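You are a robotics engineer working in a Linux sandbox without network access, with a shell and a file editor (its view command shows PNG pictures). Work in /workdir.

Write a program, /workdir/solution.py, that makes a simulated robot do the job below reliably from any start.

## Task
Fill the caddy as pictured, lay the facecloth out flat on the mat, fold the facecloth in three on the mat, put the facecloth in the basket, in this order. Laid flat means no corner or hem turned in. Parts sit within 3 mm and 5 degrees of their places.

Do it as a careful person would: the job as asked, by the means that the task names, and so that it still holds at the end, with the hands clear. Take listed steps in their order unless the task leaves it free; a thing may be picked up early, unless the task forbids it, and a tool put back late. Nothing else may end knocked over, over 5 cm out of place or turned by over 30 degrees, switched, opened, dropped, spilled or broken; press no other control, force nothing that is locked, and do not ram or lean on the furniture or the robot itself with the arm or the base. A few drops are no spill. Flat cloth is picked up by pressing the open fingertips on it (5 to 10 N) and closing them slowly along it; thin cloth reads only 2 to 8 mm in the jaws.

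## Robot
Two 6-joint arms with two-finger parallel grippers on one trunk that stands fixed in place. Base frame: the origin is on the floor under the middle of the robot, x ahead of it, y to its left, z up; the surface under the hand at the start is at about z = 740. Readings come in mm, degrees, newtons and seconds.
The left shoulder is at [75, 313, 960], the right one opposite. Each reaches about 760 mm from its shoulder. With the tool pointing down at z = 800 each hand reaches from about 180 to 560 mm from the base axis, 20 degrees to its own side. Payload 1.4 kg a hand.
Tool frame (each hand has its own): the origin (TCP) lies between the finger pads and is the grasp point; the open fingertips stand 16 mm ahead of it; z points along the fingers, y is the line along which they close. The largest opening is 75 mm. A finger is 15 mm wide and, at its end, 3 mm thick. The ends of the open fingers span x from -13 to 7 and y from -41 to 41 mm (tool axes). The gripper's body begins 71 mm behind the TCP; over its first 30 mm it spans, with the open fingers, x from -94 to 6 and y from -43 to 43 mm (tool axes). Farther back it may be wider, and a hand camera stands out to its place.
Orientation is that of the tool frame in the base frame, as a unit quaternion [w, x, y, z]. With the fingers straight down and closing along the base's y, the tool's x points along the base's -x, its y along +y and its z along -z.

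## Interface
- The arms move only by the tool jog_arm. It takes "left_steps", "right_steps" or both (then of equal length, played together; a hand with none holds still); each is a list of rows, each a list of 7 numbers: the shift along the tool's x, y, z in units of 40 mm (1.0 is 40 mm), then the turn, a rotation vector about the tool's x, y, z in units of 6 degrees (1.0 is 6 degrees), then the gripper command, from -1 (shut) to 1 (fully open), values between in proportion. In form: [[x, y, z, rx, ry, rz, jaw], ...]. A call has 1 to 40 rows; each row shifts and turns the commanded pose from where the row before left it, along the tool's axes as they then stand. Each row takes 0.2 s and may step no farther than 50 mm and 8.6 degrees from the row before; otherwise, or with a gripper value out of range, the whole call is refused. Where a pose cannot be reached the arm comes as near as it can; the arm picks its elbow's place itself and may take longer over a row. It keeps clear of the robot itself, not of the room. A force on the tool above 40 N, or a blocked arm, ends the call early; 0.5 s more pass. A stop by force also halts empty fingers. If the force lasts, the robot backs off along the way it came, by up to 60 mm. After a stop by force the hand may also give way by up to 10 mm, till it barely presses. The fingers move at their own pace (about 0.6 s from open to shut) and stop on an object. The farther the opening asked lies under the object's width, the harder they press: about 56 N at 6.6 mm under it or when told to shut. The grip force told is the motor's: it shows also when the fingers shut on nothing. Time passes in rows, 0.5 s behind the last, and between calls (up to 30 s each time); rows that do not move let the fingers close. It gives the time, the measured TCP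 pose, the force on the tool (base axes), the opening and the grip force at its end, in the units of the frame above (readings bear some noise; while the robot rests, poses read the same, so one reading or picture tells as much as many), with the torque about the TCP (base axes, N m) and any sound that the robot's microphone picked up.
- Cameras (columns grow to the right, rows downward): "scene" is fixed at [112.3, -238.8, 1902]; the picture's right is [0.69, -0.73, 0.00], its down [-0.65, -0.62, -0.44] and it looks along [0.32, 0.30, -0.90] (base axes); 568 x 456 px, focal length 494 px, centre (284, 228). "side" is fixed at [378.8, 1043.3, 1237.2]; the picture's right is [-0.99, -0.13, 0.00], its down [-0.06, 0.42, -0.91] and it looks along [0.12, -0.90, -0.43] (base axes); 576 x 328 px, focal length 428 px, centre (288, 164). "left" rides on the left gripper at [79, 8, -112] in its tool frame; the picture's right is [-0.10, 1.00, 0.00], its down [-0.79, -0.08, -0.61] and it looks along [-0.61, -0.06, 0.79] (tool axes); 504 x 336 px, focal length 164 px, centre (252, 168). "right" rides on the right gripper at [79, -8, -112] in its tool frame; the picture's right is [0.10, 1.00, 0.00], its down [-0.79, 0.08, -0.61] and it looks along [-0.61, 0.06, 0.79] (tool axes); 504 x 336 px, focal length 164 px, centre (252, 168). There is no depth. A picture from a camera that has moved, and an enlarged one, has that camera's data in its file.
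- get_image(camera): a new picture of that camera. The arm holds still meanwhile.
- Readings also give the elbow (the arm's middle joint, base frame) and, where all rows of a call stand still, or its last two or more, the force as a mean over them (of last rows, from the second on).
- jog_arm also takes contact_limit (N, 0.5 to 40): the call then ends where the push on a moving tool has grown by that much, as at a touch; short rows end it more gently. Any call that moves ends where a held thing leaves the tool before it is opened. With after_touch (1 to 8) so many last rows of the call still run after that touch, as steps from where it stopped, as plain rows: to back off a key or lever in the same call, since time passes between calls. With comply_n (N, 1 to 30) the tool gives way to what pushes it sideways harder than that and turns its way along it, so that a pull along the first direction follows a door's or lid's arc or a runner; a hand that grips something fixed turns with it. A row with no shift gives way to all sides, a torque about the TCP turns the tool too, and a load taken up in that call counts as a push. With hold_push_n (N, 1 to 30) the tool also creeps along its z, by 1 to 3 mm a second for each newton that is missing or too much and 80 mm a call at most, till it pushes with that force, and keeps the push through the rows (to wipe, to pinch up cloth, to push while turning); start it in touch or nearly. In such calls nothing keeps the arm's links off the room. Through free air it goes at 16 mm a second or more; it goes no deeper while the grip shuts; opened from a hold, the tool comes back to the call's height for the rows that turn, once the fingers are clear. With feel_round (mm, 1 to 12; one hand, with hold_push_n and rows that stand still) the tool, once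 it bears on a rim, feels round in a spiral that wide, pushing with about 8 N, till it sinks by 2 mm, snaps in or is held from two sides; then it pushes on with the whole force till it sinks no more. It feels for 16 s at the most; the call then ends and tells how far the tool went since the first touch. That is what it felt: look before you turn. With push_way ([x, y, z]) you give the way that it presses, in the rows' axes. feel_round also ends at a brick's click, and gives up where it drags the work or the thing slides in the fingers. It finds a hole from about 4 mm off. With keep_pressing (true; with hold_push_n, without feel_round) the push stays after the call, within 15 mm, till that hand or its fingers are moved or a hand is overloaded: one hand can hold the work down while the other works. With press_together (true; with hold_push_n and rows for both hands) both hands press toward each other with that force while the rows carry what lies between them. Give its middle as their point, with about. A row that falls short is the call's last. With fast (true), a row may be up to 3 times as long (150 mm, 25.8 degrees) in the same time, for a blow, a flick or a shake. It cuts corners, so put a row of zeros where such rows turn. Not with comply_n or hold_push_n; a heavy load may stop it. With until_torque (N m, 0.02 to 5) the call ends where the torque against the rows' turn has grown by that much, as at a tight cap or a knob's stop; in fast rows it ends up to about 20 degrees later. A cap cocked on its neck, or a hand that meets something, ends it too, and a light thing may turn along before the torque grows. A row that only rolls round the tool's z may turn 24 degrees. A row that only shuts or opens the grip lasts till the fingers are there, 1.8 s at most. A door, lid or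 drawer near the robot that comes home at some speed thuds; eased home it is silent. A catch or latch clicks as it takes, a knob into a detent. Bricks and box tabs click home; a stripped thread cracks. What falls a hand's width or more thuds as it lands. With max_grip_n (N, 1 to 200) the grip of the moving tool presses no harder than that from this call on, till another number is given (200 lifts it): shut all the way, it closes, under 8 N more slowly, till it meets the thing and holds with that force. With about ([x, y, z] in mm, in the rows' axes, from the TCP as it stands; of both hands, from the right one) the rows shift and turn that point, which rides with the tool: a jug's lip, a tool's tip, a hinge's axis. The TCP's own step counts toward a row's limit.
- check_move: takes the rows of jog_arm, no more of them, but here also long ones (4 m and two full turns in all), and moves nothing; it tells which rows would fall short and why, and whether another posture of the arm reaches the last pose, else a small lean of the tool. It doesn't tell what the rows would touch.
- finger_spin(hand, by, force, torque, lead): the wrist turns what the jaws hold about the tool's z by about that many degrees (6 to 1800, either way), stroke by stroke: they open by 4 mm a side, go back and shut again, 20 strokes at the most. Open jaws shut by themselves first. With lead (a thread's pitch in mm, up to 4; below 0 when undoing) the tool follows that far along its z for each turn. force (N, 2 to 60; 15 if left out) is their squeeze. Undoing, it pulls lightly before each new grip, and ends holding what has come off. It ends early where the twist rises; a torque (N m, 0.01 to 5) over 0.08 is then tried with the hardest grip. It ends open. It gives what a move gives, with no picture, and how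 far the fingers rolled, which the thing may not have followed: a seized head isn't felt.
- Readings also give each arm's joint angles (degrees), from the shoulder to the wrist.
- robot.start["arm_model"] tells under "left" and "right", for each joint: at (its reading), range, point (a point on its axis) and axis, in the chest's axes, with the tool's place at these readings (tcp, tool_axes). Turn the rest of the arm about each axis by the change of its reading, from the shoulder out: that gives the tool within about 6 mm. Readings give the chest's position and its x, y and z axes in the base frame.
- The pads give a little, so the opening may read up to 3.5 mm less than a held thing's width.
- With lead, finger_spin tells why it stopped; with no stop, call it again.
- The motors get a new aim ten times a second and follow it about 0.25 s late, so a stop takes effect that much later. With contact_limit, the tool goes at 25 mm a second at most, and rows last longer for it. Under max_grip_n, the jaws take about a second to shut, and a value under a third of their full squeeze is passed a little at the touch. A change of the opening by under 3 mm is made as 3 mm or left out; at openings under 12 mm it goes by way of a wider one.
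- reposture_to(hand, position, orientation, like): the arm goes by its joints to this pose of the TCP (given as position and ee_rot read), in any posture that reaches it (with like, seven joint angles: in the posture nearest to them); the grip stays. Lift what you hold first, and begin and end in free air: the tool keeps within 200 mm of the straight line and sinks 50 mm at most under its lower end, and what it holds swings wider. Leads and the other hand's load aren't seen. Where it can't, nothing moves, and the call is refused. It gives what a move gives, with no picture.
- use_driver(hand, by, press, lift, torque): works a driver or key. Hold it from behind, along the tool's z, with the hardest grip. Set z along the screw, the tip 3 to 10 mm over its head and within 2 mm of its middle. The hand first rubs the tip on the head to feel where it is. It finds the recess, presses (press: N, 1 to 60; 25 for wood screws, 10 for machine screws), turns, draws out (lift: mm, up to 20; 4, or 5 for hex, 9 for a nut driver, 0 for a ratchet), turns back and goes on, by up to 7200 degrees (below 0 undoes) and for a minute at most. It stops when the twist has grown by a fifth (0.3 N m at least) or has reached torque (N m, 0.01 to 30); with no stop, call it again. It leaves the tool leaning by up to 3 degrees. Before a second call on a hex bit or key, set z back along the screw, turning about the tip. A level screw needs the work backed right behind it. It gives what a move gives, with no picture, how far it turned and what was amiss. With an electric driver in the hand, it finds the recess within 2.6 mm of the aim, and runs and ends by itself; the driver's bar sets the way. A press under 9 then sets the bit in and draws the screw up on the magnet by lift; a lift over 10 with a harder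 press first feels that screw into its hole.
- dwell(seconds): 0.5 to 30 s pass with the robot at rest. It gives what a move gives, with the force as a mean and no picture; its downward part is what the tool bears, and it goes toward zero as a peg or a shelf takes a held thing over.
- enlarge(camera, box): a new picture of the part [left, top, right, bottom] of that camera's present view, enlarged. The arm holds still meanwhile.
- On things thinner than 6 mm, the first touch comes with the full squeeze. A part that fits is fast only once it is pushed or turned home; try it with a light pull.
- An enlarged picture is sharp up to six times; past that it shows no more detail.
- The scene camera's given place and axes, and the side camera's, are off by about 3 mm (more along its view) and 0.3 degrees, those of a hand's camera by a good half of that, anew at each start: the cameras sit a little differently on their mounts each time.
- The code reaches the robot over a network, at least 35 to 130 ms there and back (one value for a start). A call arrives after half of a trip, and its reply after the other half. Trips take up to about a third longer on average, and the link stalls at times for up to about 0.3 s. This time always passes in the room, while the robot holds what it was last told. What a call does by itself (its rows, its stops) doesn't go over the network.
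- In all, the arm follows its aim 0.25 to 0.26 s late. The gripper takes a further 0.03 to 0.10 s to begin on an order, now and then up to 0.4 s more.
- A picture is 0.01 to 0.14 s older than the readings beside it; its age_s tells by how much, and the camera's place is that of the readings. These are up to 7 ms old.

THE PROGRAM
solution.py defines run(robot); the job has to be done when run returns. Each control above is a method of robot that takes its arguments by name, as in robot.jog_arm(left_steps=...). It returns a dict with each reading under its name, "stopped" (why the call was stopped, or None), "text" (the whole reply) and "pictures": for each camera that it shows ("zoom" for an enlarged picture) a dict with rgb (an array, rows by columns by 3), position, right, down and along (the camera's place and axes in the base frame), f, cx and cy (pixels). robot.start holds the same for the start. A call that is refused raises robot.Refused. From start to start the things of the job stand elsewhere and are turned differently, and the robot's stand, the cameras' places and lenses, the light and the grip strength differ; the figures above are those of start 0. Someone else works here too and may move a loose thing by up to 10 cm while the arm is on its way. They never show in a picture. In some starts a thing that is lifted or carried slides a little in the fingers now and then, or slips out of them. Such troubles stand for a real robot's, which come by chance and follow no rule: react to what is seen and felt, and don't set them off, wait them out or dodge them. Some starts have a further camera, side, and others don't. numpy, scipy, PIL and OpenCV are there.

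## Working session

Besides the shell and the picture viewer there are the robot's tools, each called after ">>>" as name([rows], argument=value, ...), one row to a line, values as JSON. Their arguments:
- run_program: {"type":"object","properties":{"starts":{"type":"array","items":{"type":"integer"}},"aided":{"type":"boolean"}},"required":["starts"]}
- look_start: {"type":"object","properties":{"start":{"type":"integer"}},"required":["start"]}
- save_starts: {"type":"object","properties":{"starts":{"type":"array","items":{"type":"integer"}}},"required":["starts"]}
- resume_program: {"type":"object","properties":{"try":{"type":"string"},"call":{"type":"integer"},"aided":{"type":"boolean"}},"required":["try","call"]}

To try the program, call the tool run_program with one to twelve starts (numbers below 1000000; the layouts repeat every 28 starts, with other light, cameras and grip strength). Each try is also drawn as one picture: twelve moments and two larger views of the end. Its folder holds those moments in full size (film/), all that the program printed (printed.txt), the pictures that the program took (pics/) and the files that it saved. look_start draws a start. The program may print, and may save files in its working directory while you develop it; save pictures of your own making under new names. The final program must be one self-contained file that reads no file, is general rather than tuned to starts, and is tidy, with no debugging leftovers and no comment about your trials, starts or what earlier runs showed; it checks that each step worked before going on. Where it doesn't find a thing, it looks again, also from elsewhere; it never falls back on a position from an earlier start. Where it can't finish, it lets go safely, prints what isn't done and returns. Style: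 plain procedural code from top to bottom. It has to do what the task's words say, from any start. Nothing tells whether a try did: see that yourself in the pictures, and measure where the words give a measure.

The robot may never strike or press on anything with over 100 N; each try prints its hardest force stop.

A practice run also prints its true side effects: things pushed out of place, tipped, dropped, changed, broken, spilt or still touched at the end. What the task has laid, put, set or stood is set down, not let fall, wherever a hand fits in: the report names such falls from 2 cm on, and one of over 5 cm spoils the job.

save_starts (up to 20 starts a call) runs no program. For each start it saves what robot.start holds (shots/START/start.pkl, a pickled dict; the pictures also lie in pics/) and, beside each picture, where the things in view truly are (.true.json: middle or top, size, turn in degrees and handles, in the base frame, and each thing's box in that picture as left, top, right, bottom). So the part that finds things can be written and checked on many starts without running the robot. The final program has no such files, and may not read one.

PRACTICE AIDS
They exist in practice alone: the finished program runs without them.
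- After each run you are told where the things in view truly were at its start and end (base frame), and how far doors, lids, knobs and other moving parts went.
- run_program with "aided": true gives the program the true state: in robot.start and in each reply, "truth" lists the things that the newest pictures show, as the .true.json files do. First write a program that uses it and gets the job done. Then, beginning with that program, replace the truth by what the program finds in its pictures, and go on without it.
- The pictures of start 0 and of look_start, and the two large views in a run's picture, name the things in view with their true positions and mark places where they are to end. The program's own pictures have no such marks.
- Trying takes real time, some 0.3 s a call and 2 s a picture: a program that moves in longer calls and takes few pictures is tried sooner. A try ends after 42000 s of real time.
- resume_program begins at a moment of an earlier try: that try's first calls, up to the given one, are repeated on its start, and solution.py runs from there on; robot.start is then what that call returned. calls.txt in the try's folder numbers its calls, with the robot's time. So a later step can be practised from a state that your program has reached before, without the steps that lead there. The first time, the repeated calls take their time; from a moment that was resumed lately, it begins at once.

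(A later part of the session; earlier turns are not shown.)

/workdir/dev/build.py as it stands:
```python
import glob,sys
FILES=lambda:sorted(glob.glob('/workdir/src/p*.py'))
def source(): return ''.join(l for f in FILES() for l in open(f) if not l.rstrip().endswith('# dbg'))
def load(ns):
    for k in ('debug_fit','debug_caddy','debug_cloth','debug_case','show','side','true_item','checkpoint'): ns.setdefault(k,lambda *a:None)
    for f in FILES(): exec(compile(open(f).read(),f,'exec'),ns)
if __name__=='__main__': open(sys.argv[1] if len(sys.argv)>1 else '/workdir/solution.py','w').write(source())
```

>>> run_program(starts=[136,137])

```text
start 136: the program ran to its end; ended at 456 s after 315 calls; force stops 0; side effects: none; picture: runs/019_start136/film.png
truly, at the start (base frame, mm): orange shampoo bottle middle [568.0, 233.0, 778.0], turned -1.0 degrees; white lotion bottle middle [410.0, 386.0, 778.0], turned -72.0 degrees; pink soap pack middle [510.0, 328.0, 764.0], turned -164.0 degrees; blue dental kit middle [512.0, 253.0, 782.0], turned -71.0 degrees; facecloth middle [461.0, -319.0, 762.0], its own corners [[481.0, -305.0, 743.0], [480.0, -411.0, 751.0], [392.0, -446.0, 760.0], [456.0, -186.0, 743.0]], 28% lying open; mat top [570.0, 10.0, 744.0], turned -90.0 degrees; basket top [667.0, -391.0, 744.0], turned -87.0 degrees
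truly, at the end (base frame, mm): orange shampoo bottle middle [650.0, 373.0, 784.0], turned 23.0 degrees; white lotion bottle middle [648.0, 330.0, 784.0], turned -87.0 degrees; pink soap pack middle [649.0, 290.0, 770.0], turned -90.0 degrees; blue dental kit middle [649.0, 249.0, 788.0], turned -89.0 degrees; facecloth middle [674.0, -394.0, 753.0], its own corners [[724.0, -533.0, 752.0], [635.0, -536.0, 763.0], [630.0, -252.0, 764.0], [720.0, -249.0, 750.0]], 36% lying open; mat top [570.0, 10.0, 744.0], turned -90.0 degrees; basket top [667.0, -391.0, 744.0], turned -87.0 degrees; spectacle case middle [495.0, -735.0, 753.0], turned -4.0 degrees
truly, parts that move: mailer left inner wall turns from 90 (shut) to 0 (open) degrees: 0 at the start, 0 to 0 on the way, 0 at the end
Done.

start 137: the program ran to its end; ended at 362 s after 257 calls; force stops 0; side effects: none; picture: runs/019_start137/film.png
truly, at the start (base frame, mm): orange shampoo bottle middle [532.0, 327.0, 778.0], turned 169.0 degrees; white lotion bottle middle [407.0, 439.0, 778.0], turned -57.0 degrees; pink soap pack middle [505.0, 394.0, 764.0], turned 154.0 degrees; blue dental kit middle [384.0, 365.0, 782.0], turned -71.0 degrees; facecloth middle [441.0, -267.0, 760.0], its own corners [[457.0, -267.0, 743.0], [428.0, -359.0, 744.0], [353.0, -374.0, 754.0], [429.0, -131.0, 743.0]], 32% lying open; mat top [520.0, 110.0, 744.0], turned -90.0 degrees; basket top [618.0, -308.0, 744.0], turned -98.0 degrees; onyx caddy middle [600.0, 410.0, 754.0], turned -90.0 degrees
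truly, at the end (base frame, mm): orange shampoo bottle middle [598.0, 472.0, 784.0], turned 180.0 degrees; white lotion bottle middle [598.0, 430.0, 784.0], turned -62.0 degrees; pink soap pack middle [598.0, 390.0, 770.0], turned 90.0 degrees; blue dental kit middle [599.0, 351.0, 788.0], turned -89.0 degrees; facecloth middle [617.0, -314.0, 753.0], its own corners [[634.0, -451.0, 749.0], [556.0, -448.0, 762.0], [596.0, -171.0, 763.0], [685.0, -174.0, 747.0]], 36% lying open; mat top [520.0, 110.0, 744.0], turned -90.0 degrees; basket top [618.0, -308.0, 744.0], turned -98.0 degrees; spectacle case middle [445.0, -635.0, 753.0], turned -4.0 degrees; mailer left inner wall middle [472.0, -751.0, 741.0], turned to 0.0 degrees (shut 90.0, open 0.0); perfume middle [525.0, -550.0, 753.0], turned 2.0 degrees; mailer left wall top middle [472.0, -785.0, 741.0], turned to 0.0 degrees (shut 90.0, open 0.0)
truly, parts that move: mailer left front ear turns from 90 (shut) to 0 (open) degrees: -0 at the start, -0 to -0 on the way, -0 at the end; mailer left inner wall turns from 90 (shut) to 0 (open) degrees: 0 at the start, 0 to 0 on the way, 0 at the end; mailer left wall top turns from 90 (shut) to 0 (open) degrees: 0 at the start, 0 to 0 on the way, 0 at the end
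Done.
```

```bash
cd /workdir && cp solution.py dev/final_v1.py && ls runs | tail -4 && ls runs/019_start136 | head
```

```text
018_start126
018_start129
019_start136
019_start137
calls.txt
film
film.png
pics
printed.txt
solution.py
```

View /workdir/runs/019_start136/film.png

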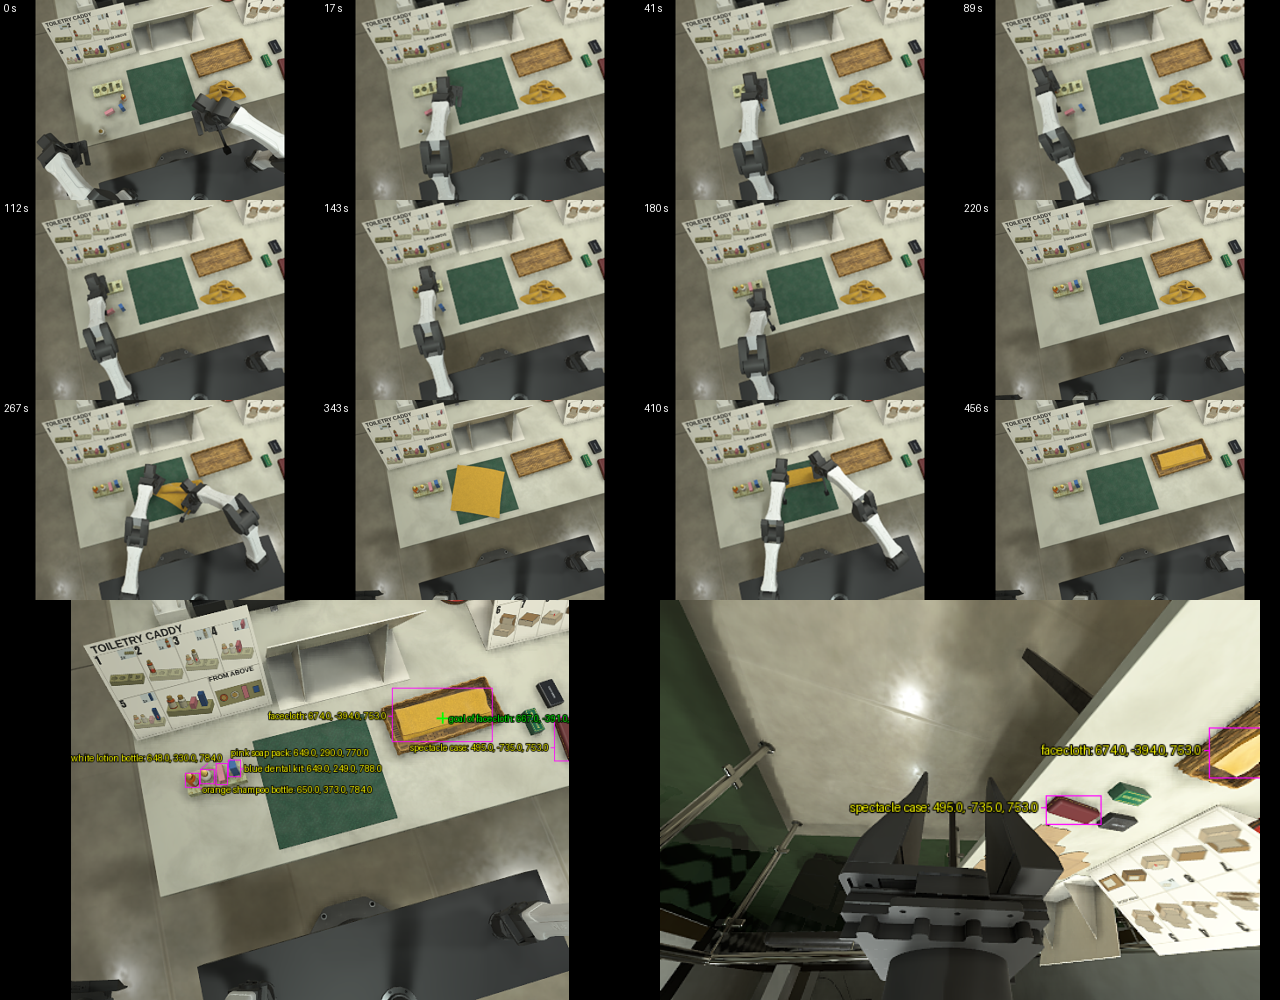

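```bash
cd /workdir && cat dev/head.py > solution.py && cat solution.py
```

```text
import sys; sys.path.insert(0,'/workdir/dev')
import build; build.load(globals())
exec(open('/workdir/dev/h.py').read())
```

>>> run_program(starts=[138,139,140,141,142,143,144,145,146,147,148,149], aided=true)

```text
start 138: the program ran to its end; ended at 332 s after 257 calls; force stops 0; side effects: none; picture: runs/020_start138/film.png
truly, at the start (base frame, mm): orange shampoo bottle middle [350.0, 329.0, 778.0], turned -52.0 degrees; white lotion bottle middle [471.0, 194.0, 778.0], turned -82.0 degrees; pink soap pack middle [305.0, 186.0, 764.0], turned 89.0 degrees; blue dental kit middle [469.0, 278.0, 782.0], turned -55.0 degrees; facecloth middle [344.0, -380.0, 760.0], its own corners [[372.0, -369.0, 743.0], [356.0, -463.0, 744.0], [295.0, -514.0, 773.0], [317.0, -248.0, 743.0]], 32% lying open; mat top [470.0, -40.0, 744.0], turned -90.0 degrees; basket top [566.0, -470.0, 744.0], turned -85.0 degrees; onyx caddy middle [550.0, 260.0, 754.0], turned -90.0 degrees
truly, at the end (base frame, mm): orange shampoo bottle middle [549.0, 322.0, 784.0], turned -53.0 degrees; white lotion bottle middle [550.0, 281.0, 784.0], turned -67.0 degrees; pink soap pack middle [549.0, 240.0, 770.0], turned 90.0 degrees; blue dental kit middle [550.0, 199.0, 788.0], turned -90.0 degrees; facecloth middle [572.0, -471.0, 753.0], its own corners [[636.0, -607.0, 752.0], [532.0, -614.0, 761.0], [512.0, -335.0, 761.0], [613.0, -327.0, 747.0]], 37% lying open; mat top [470.0, -40.0, 744.0], turned -90.0 degrees; basket top [566.0, -470.0, 744.0], turned -85.0 degrees; spectacle case middle [395.0, -785.0, 753.0], turned -4.0 degrees; perfume middle [475.0, -700.0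, 753.0], turned 2.0 degrees
truly, parts that move: mailer left inner wall turns from 90 (shut) to 0 (open) degrees: 0 at the start, 0 to 0 on the way, 0 at the end

start 139: the program ran to its end; ended at 366 s after 260 calls; force stops 0; side effects: none; picture: runs/020_start139/film.png
truly, at the start (base frame, mm): orange shampoo bottle middle [306.0, 400.0, 778.0], turned 133.0 degrees; white lotion bottle middle [425.0, 325.0, 778.0], turned -3.0 degrees; pink soap pack middle [434.0, 478.0, 764.0], turned -88.0 degrees; blue dental kit middle [359.0, 386.0, 782.0], turned -112.0 degrees; facecloth middle [426.0, -285.0, 761.0], its own corners [[441.0, -289.0, 742.0], [403.0, -379.0, 746.0], [358.0, -404.0, 744.0], [416.0, -147.0, 743.0]], 30% lying open; mat top [470.0, 110.0, 744.0], turned -90.0 degrees; basket top [603.0, -309.0, 744.0], turned -84.0 degrees; onyx caddy middle [550.0, 410.0, 754.0], turned -90.0 degrees
truly, at the end (base frame, mm): orange shampoo bottle middle [549.0, 472.0, 784.0], turned 144.0 degrees; white lotion bottle middle [550.0, 431.0, 784.0], turned -3.0 degrees; pink soap pack middle [550.0, 390.0, 770.0], turned -90.0 degrees; blue dental kit middle [550.0, 349.0, 788.0], turned -90.0 degrees; facecloth middle [594.0, -314.0, 753.0], its own corners [[666.0, -439.0, 751.0], [575.0, -463.0, 762.0], [523.0, -187.0, 758.0], [631.0, -168.0, 748.0]], 37% lying open; mat top [470.0, 110.0, 744.0], turned -90.0 degrees; basket top [603.0, -309.0, 744.0], turned -84.0 degrees; spectacle case middle [395.0, -635.0, 753.0], turned -4.0 degrees; mailer left front ear middle [333.0, -829.0, 741.0], turned to -0.0 degrees (shut 90.0, open 0.0); perfume middle [475.0, -550.0, 753.0], turned 2.0 degrees; mailer left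 inner wall middle [422.0, -751.0, 741.0], turned to 0.0 degrees (shut 90.0, open 0.0); mailer left outer wall middle [422.0, -820.0, 741.0], turned to -0.0 degrees (shut 90.0, open 0.0)
truly, parts that move: mailer left front ear turns from 90 (shut) to 0 (open) degrees: -0 at the start, -0 to -0 on the way, -0 at the end; mailer left inner wall turns from 90 (shut) to 0 (open) degrees: 0 at the start, 0 to 0 on the way, 0 at the end; mailer left outer wall turns from 90 (shut) to 0 (open) degrees: -0 at the start, -0 to -0 on the way, -0 at the end; mailer left lid wing turns from 90 (shut) to 0 (open) degrees: 0 at the start, 0 to 0 on the way, 0 at the end; mailer left back ear turns from 90 (shut) to 0 (open) degrees: 0 at the start, 0 to 0 on the way, 0 at the end

start 140: the program ran to its end; ended at 369 s after 280 calls; force stops 0; side effects: none; picture: runs/020_start140/film.png
truly, at the start (base frame, mm): orange shampoo bottle middle [450.0, 362.0, 778.0], turned -56.0 degrees; white lotion bottle middle [350.0, 527.0, 778.0], turned -179.0 degrees; pink soap pack middle [414.0, 277.0, 764.0], turned -91.0 degrees; blue dental kit middle [365.0, 333.0, 782.0], turned -75.0 degrees; facecloth middle [386.0, -306.0, 758.0], its own corners [[407.0, -306.0, 743.0], [367.0, -394.0, 743.0], [280.0, -412.0, 746.0], [397.0, -166.0, 743.0]], 37% lying open; mat top [470.0, 60.0, 744.0], turned -90.0 degrees; basket top [580.0, -305.0, 744.0], turned -87.0 degrees; onyx caddy middle [550.0, 360.0, 754.0], turned -90.0 degrees; basket middle [580.0, -305.0, 756.0], turned -87.0 degrees
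truly, at the end (base frame, mm): orange shampoo bottle middle [549.0, 422.0, 784.0], turned -63.0 degrees; white lotion bottle middle [549.0, 382.0, 784.0], turned 136.0 degrees; pink soap pack middle [549.0, 341.0, 770.0], turned -90.0 degrees; blue dental kit middle [549.0, 300.0, 788.0], turned -90.0 degrees; facecloth middle [578.0, -306.0, 753.0], its own corners [[642.0, -439.0, 749.0], [540.0, -450.0, 758.0], [514.0, -173.0, 758.0], [621.0, -162.0, 747.0]], 38% lying open; mat top [470.0, 60.0, 744.0], turned -90.0 degrees; basket top [580.0, -305.0, 744.0], turned -87.0 degrees; spectacle case middle [395.0, -685.0, 753.0], turned -4.0 degrees; perfume middle [475.0, -600.0, 753.0], turned 2.0 degrees; mailer left inner wall middle [423.0, -801.0, 741.0], turned to 0.0 degrees (shut 90.0, open 0.0); mailer left front ear middle [333.0, -879.0, 741.0], turned to -0.0 degrees (shut 90.0, open 0.0); mailer left wall top middle [423.0, -835.0, 741.0], turned to 0.0 degrees (shut 90.0, open 0.0)
truly, parts that move: mailer left front ear turns from 90 (shut) to 0 (open) degrees: -0 at the start, -0 to -0 on the way, -0 at the end; mailer left inner wall turns from 90 (shut) to 0 (open) degrees: 0 at the start, 0 to 0 on the way, 0 at the end; mailer left wall top turns from 90 (shut) to 0 (open) degrees: 0 at the start, 0 to 0 on the way, 0 at the end

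start 141: the program ran to its end; ended at 396 s after 273 calls; force stops 0; side effects: none; picture: runs/020_start141/film.png
truly, at the start (base frame, mm): orange shampoo bottle middle [573.0, 252.0, 778.0], turned -89.0 degrees; white lotion bottle middle [465.0, 434.0, 778.0], turned -108.0 degrees; pink soap pack middle [481.0, 322.0, 764.0], turned 171.0 degrees; blue dental kit middle [452.0, 212.0, 782.0], turned -121.0 degrees; facecloth middle [457.0, -395.0, 761.0], its own corners [[470.0, -399.0, 743.0], [448.0, -491.0, 743.0], [401.0, -517.0, 746.0], [426.0, -268.0, 743.0]], 29% lying open; mat top [570.0, -40.0, 744.0], turned -90.0 degrees; basket top [688.0, -441.0, 744.0], turned -89.0 degrees
truly, at the end (base frame, mm): orange shampoo bottle middle [649.0, 323.0, 784.0], turned -86.0 degrees; white lotion bottle middle [649.0, 280.0, 784.0], turned -121.0 degrees; pink soap pack middle [649.0, 241.0, 770.0], turned 90.0 degrees; blue dental kit middle [649.0, 199.0, 788.0], turned -90.0 degrees; facecloth middle [693.0, -454.0, 753.0], its own corners [[738.0, -596.0, 750.0], [640.0, -589.0, 766.0], [647.0, -316.0, 763.0], [747.0, -312.0, 747.0]], 38% lying open; mat top [570.0, -40.0, 744.0], turned -90.0 degrees; basket top [688.0, -441.0, 744.0], turned -89.0 degrees
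truly, parts that move: mailer left inner wall turns from 90 (shut) to 0 (open) degrees: 0 at the start, 0 to 0 on the way, 0 at the end; mailer left wall top turns from 90 (shut) to 0 (open) degrees: 0 at the start, 0 to 0 on the way, 0 at the end; mailer left back ear turns from 90 (shut) to 0 (open) degrees: 0 at the start, 0 to 0 on the way, 0 at the end

start 142: the program ran to its end; ended at 498 s after 341 calls; force stops 0; side effects: none; picture: runs/020_start142/film.png
truly, at the start (base frame, mm): orange shampoo bottle middle [435.0, 202.0, 778.0], turned 113.0 degrees; white lotion bottle middle [482.0, 260.0, 778.0], turned -6.0 degrees; pink soap pack middle [435.0, 353.0, 764.0], turned -98.0 degrees; blue dental kit middle [356.0, 259.0, 782.0], turned -98.0 degrees; facecloth middle [433.0, -424.0, 760.0], its own corners [[451.0, -426.0, 743.0], [431.0, -518.0, 743.0], [350.0, -536.0, 746.0], [412.0, -295.0, 743.0]], 32% lying open; mat top [470.0, -40.0, 744.0], turned -90.0 degrees; basket top [586.0, -434.0, 744.0], turned -82.0 degrees; onyx caddy middle [550.0, 260.0, 754.0], turned -90.0 degrees
truly, at the end (base frame, mm): orange shampoo bottle middle [550.0, 323.0, 784.0], turned 128.0 degrees; white lotion bottle middle [549.0, 280.0, 784.0], turned -7.0 degrees; pink soap pack middle [550.0, 240.0, 770.0], turned -90.0 degrees; blue dental kit middle [550.0, 200.0, 788.0], turned -90.0 degrees; facecloth middle [594.0, -437.0, 753.0], its own corners [[533.0, -300.0, 759.0], [635.0, -295.0, 757.0], [658.0, -572.0, 748.0], [557.0, -580.0, 760.0]], 37% lying open; mat top [470.0, -40.0, 744.0], turned -90.0 degrees; basket top [586.0, -434.0, 744.0], turned -82.0 degrees; spectacle case middle [395.0, -785.0, 753.0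], turned -4.0 degrees; perfume middle [475.0, -700.0, 753.0], turned 2.0 degrees

start 143: the program ran to its end; ended at 433 s after 308 calls; force stops 0; side effects: none; picture: runs/020_start143/film.png
truly, at the start (base frame, mm): orange shampoo bottle middle [459.0, 168.0, 778.0], turned 37.0 degrees; white lotion bottle middle [309.0, 258.0, 778.0], turned -84.0 degrees; pink soap pack middle [524.0, 387.0, 764.0], turned -178.0 degrees; blue dental kit middle [416.0, 295.0, 782.0], turned -52.0 degrees; facecloth middle [385.0, -406.0, 762.0], its own corners [[390.0, -401.0, 743.0], [404.0, -504.0, 744.0], [407.0, -536.0, 743.0], [311.0, -289.0, 743.0]], 29% lying open; mat top [470.0, -40.0, 744.0], turned -90.0 degrees; basket top [571.0, -462.0, 744.0], turned -94.0 degrees; onyx caddy middle [550.0, 260.0, 754.0], turned -90.0 degrees
truly, at the end (base frame, mm): orange shampoo bottle middle [549.0, 321.0, 784.0], turned 45.0 degrees; white lotion bottle middle [549.0, 281.0, 784.0], turned -68.0 degrees; pink soap pack middle [549.0, 240.0, 770.0], turned 90.0 degrees; blue dental kit middle [550.0, 199.0, 788.0], turned -90.0 degrees; facecloth middle [576.0, -458.0, 754.0], its own corners [[644.0, -326.0, 754.0], [619.0, -604.0, 747.0], [509.0, -588.0, 757.0], [543.0, -311.0, 759.0]], 38% lying open; mat top [470.0, -40.0, 744.0], turned -90.0 degrees; basket top [571.0, -462.0, 744.0], turned -94.0 degrees; spectacle case middle [395.0, -785.0, 753.0], turned -4.0 degrees; perfume middle [475.0, -700.0, 753.0], turned 2.0 degrees
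truly, parts that move: mailer left inner wall turns from 90 (shut) to 0 (open) degrees: 0 at the start, 0 to 0 on the way, 0 at the end

start 144: the program ran to its end; ended at 857 s after 514 calls; force stops 0; side effects: none; picture: runs/020_start144/film.png
truly, at the start (base frame, mm): orange shampoo bottle middle [414.0, 233.0, 778.0], turned -97.0 degrees; white lotion bottle middle [334.0, 325.0, 778.0], turned 19.0 degrees; pink soap pack middle [267.0, 381.0, 764.0], turned -25.0 degrees; blue dental kit middle [404.0, 354.0, 782.0], turned -105.0 degrees; facecloth middle [358.0, -359.0, 766.0], its own corners [[362.0, -352.0, 742.0], [385.0, -454.0, 747.0], [411.0, -402.0, 797.0], [290.0, -248.0, 743.0]], 23% lying open; mat top [420.0, 10.0, 744.0], turned -90.0 degrees; basket top [538.0, -372.0, 744.0], turned -81.0 degrees; onyx caddy middle [500.0, 310.0, 754.0], turned -90.0 degrees; basket middle [538.0, -372.0, 756.0], turned -81.0 degrees
truly, at the end (base frame, mm): orange shampoo bottle middle [500.0, 372.0, 784.0], turned -72.0 degrees; white lotion bottle middle [499.0, 331.0, 784.0], turned 19.0 degrees; pink soap pack middle [499.0, 290.0, 770.0], turned -90.0 degrees; blue dental kit middle [499.0, 251.0, 788.0], turned -90.0 degrees; facecloth middle [552.0, -372.0, 753.0], its own corners [[525.0, -512.0, 759.0], [488.0, -238.0, 761.0], [580.0, -226.0, 748.0], [619.0, -507.0, 749.0]], 36% lying open; mat top [420.0, 10.0, 744.0], turned -90.0 degrees; basket top [538.0, -372.0, 744.0], turned -81.0 degrees; spectacle case middle [345.0, -735.0, 753.0], turned -4.0 degrees; perfume middle [425.0, -650.0, 753.0], turned 2.0 degrees; mailer left inner wall middle [373.0, -851.0, 741.0], turned to 0.0 degrees (shut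 90.0, open 0.0); mailer left front ear middle [283.0, -929.0, 741.0], turned to -0.0 degrees (shut 90.0, open 0.0); mailer left wall top middle [373.0, -885.0, 741.0], turned to 0.0 degrees (shut 90.0, open 0.0)
truly, parts that move: mailer left inner wall turns from 90 (shut) to 0 (open) degrees: 0 at the start, 0 to 0 on the way, 0 at the end; mailer left front ear turns from 90 (shut) to 0 (open) degrees: -0 at the start, -0 to -0 on the way, -0 at the end; mailer left wall top turns from 90 (shut) to 0 (open) degrees: 0 at the start, 0 to 0 on the way, 0 at the end

start 145: the program ran to its end; ended at 530 s after 348 calls; force stops 0; side effects: none; picture: runs/020_start145/film.png
truly, at the start (base frame, mm): orange shampoo bottle middle [470.0, 282.0, 778.0], turned -132.0 degrees; white lotion bottle middle [427.0, 224.0, 778.0], turned -93.0 degrees; pink soap pack middle [518.0, 357.0, 764.0], turned 146.0 degrees; blue dental kit middle [535.0, 215.0, 782.0], turned -71.0 degrees; facecloth middle [453.0, -413.0, 762.0], its own corners [[464.0, -417.0, 743.0], [445.0, -509.0, 751.0], [392.0, -446.0, 788.0], [420.0, -292.0, 743.0]], 25% lying open; mat top [570.0, -40.0, 744.0], turned -90.0 degrees; basket top [665.0, -469.0, 744.0], turned -87.0 degrees
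truly, at the end (base frame, mm): orange shampoo bottle middle [649.0, 322.0, 784.0], turned -117.0 degrees; white lotion bottle middle [649.0, 281.0, 784.0], turned -78.0 degrees; pink soap pack middle [649.0, 240.0, 770.0], turned 90.0 degrees; blue dental kit middle [650.0, 200.0, 788.0], turned -90.0 degrees; facecloth middle [674.0, -471.0, 753.0], its own corners [[631.0, -609.0, 765.0], [640.0, -333.0, 767.0], [726.0, -326.0, 747.0], [725.0, -611.0, 747.0]], 36% lying open; mat top [570.0, -40.0, 744.0], turned -90.0 degrees; basket top [665.0, -469.0, 744.0], turned -87.0 degrees
truly, parts that move: mailer left inner wall turns from 90 (shut) to 0 (open) degrees: 0 at the start, 0 to 0 on the way, 0 at the end; mailer left back ear turns from 90 (shut) to 0 (open) degrees: 0 at the start, 0 to 0 on the way, 0 at the end; mailer left lid wing turns from 90 (shut) to 0 (open) degrees: 0 at the start, 0 to 0 on the way, 0 at the end; mailer left outer wall turns from 90 (shut) to 0 (open) degrees: -0 at the start, -0 to -0 on the way, -0 at the end

start 146: the program ran to its end; ended at 379 s after 269 calls; force stops 0; side effects: none; picture: runs/020_start146/film.png
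truly, at the start (base frame, mm): orange shampoo bottle middle [548.0, 449.0, 778.0], turned 27.0 degrees; white lotion bottle middle [459.0, 241.0, 778.0], turned 144.0 degrees; pink soap pack middle [389.0, 329.0, 764.0], turned -141.0 degrees; blue dental kit middle [316.0, 238.0, 782.0], turned -71.0 degrees; facecloth middle [356.0, -328.0, 762.0], its own corners [[366.0, -324.0, 742.0], [356.0, -424.0, 743.0], [349.0, -460.0, 744.0], [310.0, -199.0, 743.0]], 29% lying open; mat top [470.0, 10.0, 744.0], turned -90.0 degrees; basket top [565.0, -376.0, 744.0], turned -94.0 degrees; onyx caddy middle [550.0, 310.0, 754.0], turned -90.0 degrees
truly, at the end (base frame, mm): orange shampoo bottle middle [551.0, 371.0, 784.0], turned 21.0 degrees; white lotion bottle middle [549.0, 332.0, 784.0], turned 160.0 degrees; pink soap pack middle [549.0, 290.0, 770.0], turned -90.0 degrees; blue dental kit middle [550.0, 249.0, 788.0], turned -90.0 degrees; facecloth middle [560.0, -374.0, 753.0], its own corners [[612.0, -510.0, 750.0], [505.0, -511.0, 757.0], [522.0, -230.0, 760.0], [618.0, -238.0, 747.0]], 37% lying open; mat top [470.0, 10.0, 744.0], turned -90.0 degrees; basket top [565.0, -376.0, 744.0], turned -94.0 degrees; spectacle case middle [395.0, -735.0, 753.0], turned -4.0 degrees; perfume middle [475.0, -650.0, 753.0], turned 2.0 degrees; mailer left inner wall middle [422.0, -851.0, 741.0], turned to 0.0 degrees (shut 90.0, open 0.0)
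truly, parts that move: mailer left inner wall turns from 90 (shut) to 0 (open) degrees: 0 at the start, 0 to 0 on the way, 0 at the end

start 147: the program ran to its end; ended at 449 s after 314 calls; force stops 0; side effects: none; picture: runs/020_start147/film.png
truly, at the start (base frame, mm): orange shampoo bottle middle [465.0, 445.0, 778.0], turned 148.0 degrees; white lotion bottle middle [533.0, 375.0, 778.0], turned -13.0 degrees; pink soap pack middle [470.0, 346.0, 764.0], turned 13.0 degrees; blue dental kit middle [405.0, 302.0, 782.0], turned -63.0 degrees; facecloth middle [467.0, -284.0, 763.0], its own corners [[472.0, -281.0, 742.0], [480.0, -379.0, 743.0], [454.0, -412.0, 744.0], [411.0, -165.0, 743.0]], 27% lying open; mat top [520.0, 60.0, 744.0], turned -90.0 degrees; basket top [637.0, -319.0, 744.0], turned -90.0 degrees; onyx caddy middle [600.0, 360.0, 754.0], turned -90.0 degrees
truly, at the end (base frame, mm): orange shampoo bottle middle [599.0, 421.0, 784.0], turned 144.0 degrees; white lotion bottle middle [599.0, 382.0, 784.0], turned -28.0 degrees; pink soap pack middle [600.0, 340.0, 770.0], turned 91.0 degrees; blue dental kit middle [600.0, 299.0, 788.0], turned -90.0 degrees; facecloth middle [631.0, -323.0, 753.0], its own corners [[693.0, -462.0, 752.0], [599.0, -464.0, 762.0], [604.0, -183.0, 764.0], [689.0, -181.0, 747.0]], 41% lying open; mat top [520.0, 60.0, 744.0], turned -90.0 degrees; basket top [637.0, -319.0, 744.0], turned -90.0 degrees; spectacle case middle [445.0, -685.0, 753.0], turned -4.0 degrees; perfume middle [525.0, -600.0, 753.0], turned 2.0 degrees; mailer left front ear middle [383.0, -879.0, 741.0], turned to -0.0 degrees (shut 90.0, open 0.0)
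truly, parts that move: mailer left front ear turns from 90 (shut) to 0 (open) degrees: -0 at the start, -0 to -0 on the way, -0 at the end; mailer left inner wall turns from 90 (shut) to 0 (open) degrees: 0 at the start, 0 to 0 on the way, 0 at the end; mailer left wall top turns from 90 (shut) to 0 (open) degrees: 0 at the start, 0 to 0 on the way, 0 at the end

start 148: the program ran to its end; ended at 377 s after 267 calls; force stops 0; side effects: none; picture: runs/020_start148/film.png
truly, at the start (base frame, mm): orange shampoo bottle middle [326.0, 220.0, 778.0], turned -160.0 degrees; white lotion bottle middle [445.0, 258.0, 778.0], turned -159.0 degrees; pink soap pack middle [461.0, 408.0, 764.0], turned 87.0 degrees; blue dental kit middle [425.0, 343.0, 782.0], turned -105.0 degrees; facecloth middle [374.0, -340.0, 761.0], its own corners [[389.0, -342.0, 743.0], [353.0, -430.0, 744.0], [288.0, -447.0, 744.0], [357.0, -219.0, 743.0]], 29% lying open; mat top [470.0, 10.0, 744.0], turned -90.0 degrees; basket top [586.0, -400.0, 744.0], turned -93.0 degrees; onyx caddy middle [550.0, 310.0, 754.0], turned -90.0 degrees; basket middle [586.0, -400.0, 756.0], turned -93.0 degrees
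truly, at the end (base frame, mm): orange shampoo bottle middle [549.0, 373.0, 784.0], turned -136.0 degrees; white lotion bottle middle [550.0, 332.0, 784.0], turned -159.0 degrees; pink soap pack middle [551.0, 290.0, 770.0], turned 90.0 degrees; blue dental kit middle [550.0, 249.0, 788.0], turned -90.0 degrees; facecloth middle [583.0, -402.0, 753.0], its own corners [[623.0, -545.0, 751.0], [528.0, -540.0, 764.0], [542.0, -258.0, 754.0], [651.0, -266.0, 747.0]], 37% lying open; mat top [470.0, 10.0, 744.0], turned -90.0 degrees; basket top [586.0, -400.0, 744.0], turned -93.0 degrees; spectacle case middle [395.0, -735.0, 753.0], turned -4.0 degrees; perfume middle [475.0, -650.0, 753.0], turned 2.0 degrees; mailer left inner wall middle [422.0, -851.0, 741.0], turned to 0.0 degrees (shut 90.0, open 0.0); mailer left front ear middle [333.0, -929.0, 741.0], turned to -0.0 degrees (shut 90.0, open 0.0)
truly, parts that move: mailer left front ear turns from 90 (shut) to 0 (open) degrees: -0 at the start, -0 to -0 on the way, -0 at the end; mailer left inner wall turns from 90 (shut) to 0 (open) degrees: 0 at the start, 0 to 0 on the way, 0 at the end

start 149: the program ran to its end; ended at 380 s after 278 calls; force stops 0; side effects: none; picture: runs/020_start149/film.png
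truly, at the start (base frame, mm): orange shampoo bottle middle [317.0, 456.0, 778.0], turned -65.0 degrees; white lotion bottle middle [412.0, 360.0, 778.0], turned -5.0 degrees; pink soap pack middle [435.0, 511.0, 764.0], turned -84.0 degrees; blue dental kit middle [346.0, 396.0, 782.0], turned -108.0 degrees; facecloth middle [415.0, -238.0, 765.0], its own corners [[434.0, -234.0, 743.0], [413.0, -321.0, 749.0], [454.0, -268.0, 802.0], [378.0, -113.0, 743.0]], 23% lying open; mat top [470.0, 110.0, 744.0], turned -90.0 degrees; basket top [593.0, -300.0, 744.0], turned -80.0 degrees; onyx caddy middle [550.0, 410.0, 754.0], turned -90.0 degrees
truly, at the end (base frame, mm): orange shampoo bottle middle [550.0, 472.0, 784.0], turned -85.0 degrees; white lotion bottle middle [549.0, 432.0, 784.0], turned -20.0 degrees; pink soap pack middle [550.0, 390.0, 770.0], turned -90.0 degrees; blue dental kit middle [549.0, 349.0, 788.0], turned -90.0 degrees; facecloth middle [590.0, -297.0, 753.0], its own corners [[665.0, -419.0, 750.0], [567.0, -444.0, 760.0], [515.0, -169.0, 759.0], [616.0, -150.0, 752.0]], 36% lying open; mat top [470.0, 110.0, 744.0], turned -90.0 degrees; basket top [593.0, -300.0, 744.0], turned -80.0 degrees; spectacle case middle [395.0, -635.0, 753.0], turned -4.0 degrees; mailer left front ear middle [333.0, -829.0, 741.0], turned to -0.0 degrees (shut 90.0, open 0.0); perfume middle [475.0, -550.0, 753.0], turned 2.0 degrees; mailer left inner wall middle [422.0, -751.0, 741.0], turned to 0.0 degrees (shut 90.0, open 0.0); mailer left wall top middle [422.0, -785.0, 741.0], turned to 0.0 degrees (shut 90.0, open 0.0); mailer left outer wall middle [422.0, -820.0, 741.0], turned to -0.0 degrees (shut 90.0, open 0.0)
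truly, parts that move: mailer left front ear turns from 90 (shut) to 0 (open) degrees: -0 at the start, -0 to -0 on the way, -0 at the end; mailer left inner wall turns from 90 (shut) to 0 (open) degrees: 0 at the start, 0 to 0 on the way, 0 at the end; mailer left outer wall turns from 90 (shut) to 0 (open) degrees: -0 at the start, -0 to -0 on the way, -0 at the end; mailer left lid wing turns from 90 (shut) to 0 (open) degrees: 0 at the start, 0 to 0 on the way, 0 at the end; mailer left wall top turns from 90 (shut) to 0 (open) degrees: 0 at the start, 0 to 0 on the way, 0 at the end
```

```bash
cd /workdir && for d in runs/020_start*; do echo "$d sweeps: $(grep -c '^swept' $d/log.txt) blocked: $(grep -c BLOCKED $d/log.txt) feel: $(grep -c 'after feel' $d/log.txt) plans: $(grep -c ^PLAN $d/log.txt) nottaken: $(grep -c 'NOT TAKEN' $d/log.txt) actions: $(grep ^ACTION $d/log.txt | awk '{printf "%s ", substr($2,1,2)}') lost: $(grep -c 'LOST\|UNREACH\|STOPPED\|FELL\|REFUSED' $d/log.txt) $(tail -1 $d/log.txt)"; done; grep -h ^swept runs/020_start*/log.txt | awk '{print $2}' | sort | uniq -c; grep -E "^(ACTION|LOOK|flat|strip|pinched|LOST|UNREACH|STOPPED|FELL|over rim|CHECK)" runs/020_start144/log.txt | cut -c1-210
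```

```text
runs/020_start138 sweeps: 5 blocked: 1 feel: 0 plans: 4 nottaken: 0 actions: dr sp fo ba  lost: 0 Done.
runs/020_start139 sweeps: 4 blocked: 0 feel: 0 plans: 4 nottaken: 0 actions: dr sp sp fo ba  lost: 0 Done.
runs/020_start140 sweeps: 5 blocked: 1 feel: 0 plans: 4 nottaken: 0 actions: dr sp sp fo ba  lost: 0 Done.
runs/020_start141 sweeps: 5 blocked: 1 feel: 0 plans: 4 nottaken: 0 actions: dr sp sp fo ba  lost: 0 Done.
runs/020_start142 sweeps: 4 blocked: 0 feel: 0 plans: 4 nottaken: 0 actions: dr sp sp sp fo sp fo ba  lost: 1 Done.
runs/020_start143 sweeps: 7 blocked: 3 feel: 2 plans: 4 nottaken: 0 actions: dr sp sp fo ba  lost: 0 Done.
runs/020_start144 sweeps: 4 blocked: 0 feel: 0 plans: 4 nottaken: 0 actions: dr sp sp sp sp sp sp sp sp sp dr sp sp sp fo ba  lost: 0 Done.
runs/020_start145 sweeps: 5 blocked: 1 feel: 0 plans: 4 nottaken: 0 actions: dr sp sp sp sp sp fo ba  lost: 0 Done.
runs/020_start146 sweeps: 4 blocked: 0 feel: 0 plans: 4 nottaken: 0 actions: dr sp sp fo ba  lost: 0 Done.
runs/020_start147 sweeps: 6 blocked: 2 feel: 1 plans: 5 nottaken: 0 actions: dr sp sp fo ba  lost: 1 Done.
runs/020_start148 sweeps: 4 blocked: 0 feel: 0 plans: 4 nottaken: 0 actions: dr sp sp fo ba  lost: 0 Done.
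runs/020_start149 sweeps: 5 blocked: 1 feel: 0 plans: 4 nottaken: 0 actions: dr sp sp fo ba  lost: 0 Done.
     17 dental
     13 lotion
     14 shampoo
     14 soap
CHECKPOINT caddy 168.6
LOOK 24 173 0.232 ([[362, -352, 742], [385, -454, 747], [411, -402, 797], [290, -248, 743]], 0.23, 806.0)
flat? 0.232 [(244, 68), (59, 8), (102, 8), (108, 16)] [(71, 6), (92, 4), (128, 7), (114, 2)] 297 32
ACTION drag right [ 301.6 -285.6] [407.8 118.2] 3 102 0
pinched [3.6]
LOOK 25 203 0.349 ([[349, -97, 747], [371, -158, 747], [293, -89, 748], [420, 164, 747]], 0.35, 804.0)
flat? 0.349 [(284, 20), (102, 25), (67, 5), (308, 13)] [(57, 12), (93, 2), (103, 2), (97, 6)] -6 -26
ACTION spread 107 -28.0 0.6 [(-48, 0, 0), (-20, 0, 0)]
pinched [4.6, 1.7]
LOOK 26 250 0.681 ([[576, 47, 756], [404, -71, 747], [340, -57, 747], [359, 216, 743]], 0.69, 772.0)
flat? 0.681 [(264, 31), (182, 25), (228, 8), (279, 11)] [(68, 8), (93, 4), (112, 4), (92, 3)] 30 -21
ACTION spread 100 -28.0 0.6 [(-25, 0, 0), (-41, 0, 0)]
pinched [4.3, 7.6]
LOOK 27 296 0.722 ([[554, 4, 756], [311, -143, 747], [313, -60, 747], [358, 210, 743]], 0.74, 771.0)
flat? 0.722 [(264, 29), (148, 8), (284, 14), (287, 15)] [(89, 3), (107, 3), (92, 2), (91, 3)] 24 -30
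ACTION spread 103 28.0 0.6 [(-33, 0, 0), (-35, 0, 0)]
pinched [4.0, 9.2]
LOOK 28 341 0.686 ([[518, 77, 756], [508, -147, 750], [434, -135, 747], [236, 39, 747]], 0.68, 770.0)
flat? 0.686 [(245, 26), (166, 4), (253, 10), (285, 20)] [(90, 3), (97, 4), (90, 6), (93, 3)] 17 26
ACTION spread 102 28.0 0.6 [(20, 0, 0), (17, 0, 0)]
pinched [4.3, 8.9]
LOOK 29 387 0.684 ([[513, 84, 756], [504, -132, 750], [434, -138, 749], [231, 44, 745]], 0.69, 773.0)
flat? 0.684 [(251, 24), (170, 7), (247, 8), (285, 16)] [(87, 2), (97, 6), (96, 3), (93, 2)] 18 28
ACTION spread 94 28.0 0.6 [(27, 0, 0), (13, 0, 0)]
pinched [4.3, 8.2]
LOOK 30 432 0.684 ([[523, 72, 756], [505, -138, 751], [436, -138, 750], [238, 44, 748]], 0.69, 771.0)
flat? 0.684 [(256, 20), (164, 7), (246, 8), (288, 15)] [(84, 4), (104, 5), (85, 5), (92, 4)] 24 26
ACTION spread 100 28.0 0.6 [(21, 0, 0), (22, 0, 0)]
pinched [4.0, 7.3]
LOOK 31 478 0.689 ([[518, 75, 756], [505, -133, 751], [434, -122, 747], [235, 40, 747]], 0.69, 773.0)
flat? 0.689 [(256, 11), (161, 8), (244, 7), (286, 18)] [(86, 3), (100, 7), (87, 5), (93, 3)] 24 28
ACTION spread 102 28.0 0.6 [(21, 0, 0), (26, 0, 0)]
pinched [4.3, 7.9]
LOOK 32 522 0.677 ([[511, 76, 756], [496, -133, 751], [434, -125, 747], [233, 37, 747]], 0.68, 772.0)
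flat? 0.677 [(244, 14), (165, 4), (245, 10), (282, 20)] [(94, 1), (99, 4), (93, 5), (92, 3)] 18 27
ACTION spread 90 28.0 0.6 [(23, 0, 0), (17, 0, 0)]
pinched [4.6, 8.9]
LOOK 33 568 0.706 ([[513, 75, 757], [495, -147, 750], [434, -127, 747], [233, 41, 746]], 0.71, 770.0)
ACTION spread 90 28.0 0.6 [(23, 0, 0), (23, 0, 0)]
pinched [4.0, 7.3]
LOOK 34 613 0.728 ([[521, 70, 756], [503, -202, 743], [438, -131, 747], [236, 38, 748]], 0.74, 773.0)
flat? 0.728 [(285, 9), (135, 6), (271, 11), (287, 14)] [(81, 4), (102, 3), (108, 1), (94, 2)] 50 28
ACTION drag right [501.4  44. ] [407.8 118.2] 5 45 21
pinched [0.0]
LOOK 35 646 0.711 ([[524, 72, 758], [509, -201, 743], [438, -131, 747], [248, 49, 749]], 0.73, 772.0)
flat? 0.711 [(288, 13), (139, 5), (270, 2), (279, 10)] [(88, 3), (105, 3), (93, 6), (76, 4)] 49 25
ACTION spread 100 28.0 0.6 [(14, 0, 0), (30, 0, 0)]
pinched [4.0, 6.3]
LOOK 36 690 0.666 ([[517, 81, 758], [488, -140, 750], [438, -115, 747], [236, 36, 747]], 0.67, 773.0)
flat? 0.666 [(237, 22), (155, 4), (249, 11), (286, 21)] [(87, 3), (95, 7), (96, 6), (92, 2)] 14 27
ACTION spread 103 28.0 0.6 [(-81, 3, 10), (-60, 0, 10)]
pinched [4.0, 4.0]
LOOK 37 739 0.969 ([[220, 33, 743], [467, 180, 747], [609, -70, 747], [351, -193, 743]], 0.98, 758.0)
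flat? 0.969 [(261, 3), (283, 5), (287, 8), (285, 5)] [(94, 2), (99, 2), (94, 2), (93, 3)] 29 30
ACTION spread 107 0.0 0.6 [(-60, 0, 0), (-55, 0, 0)]
pinched [4.0, 4.0]
LOOK 38 784 0.989 ([[271, -134, 749], [270, 153, 747], [552, 146, 748], [552, -143, 750]], 1.0, 751.0)
flat? 0.989 [(288, 2), (280, 3), (290, 8), (282, 5)] [(88, 3), (88, 3), (90, 2), (92, 2)] -19 0
CHECKPOINT flat 786.7
ACTION fold [0, 0] [0, 0]
pinched [4.0, 3.6]
LOOK 39 824 0.356 ([[457, -136, 761], [458, 145, 761], [553, 146, 748], [548, -143, 749]], 0.36, 768.0)
strip? 298 105 0.95 0.356
CHECKPOINT folded 827.2
ACTION basket [ 505.  -149.5] [ 562.2 -489.6] 754 7
pinched [10.6]
LOOK 41 855 0.341 ([[525, -512, 759], [488, -238, 761], [580, -226, 748], [619, -507, 749]], 0.36, 768.0)
strip? 298 104 0.93 0.341
over rim -13.7
```

```bash
cd /workdir && python3 dev/top.py 020_start144 cloth 7 2.6 230; cat dev/top.py
```

```text
# top-down sheet of kept scene pictures: top.py run pattern cols [res] [half] [dx dy]
import sys,os; sys.path.insert(0,'/workdir/dev')
from lib import *
run,pat,cols=sys.argv[1],sys.argv[2],int(sys.argv[3]); res=float(sys.argv[4]) if len(sys.argv)>4 else 1.0
half=float(sys.argv[5]) if len(sys.argv)>5 else 200; dx,dy=(float(sys.argv[6]),float(sys.argv[7])) if len(sys.argv)>7 else (0,0)
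ims=[];lab=[]
for d in sorted(glob.glob(f'/workdir/runs/{run}*'),key=lambda d:(d.split('_')[0],int(d.split('start')[1].split('_')[0]))):
    s=int(d.split('start')[1].split('_')[0]); m=truth(s%28)['mat_top']['top']
    for f in sorted(sum((glob.glob(f'{d}/s*{p}*.pkl') for p in pat.split(',')),[])):
        c=pickle.load(open(f,'rb')); c=c.get('cam',c)
        ims.append(ortho(c,m[0]+dx-half,m[0]+dx+half,m[1]+dy-half,m[1]+dy+half,746,res)); lab.append(f"{s} {os.path.basename(f)[1:-4]}")
sheet(ims,cols,'/workdir/v/a.png',lab)
```

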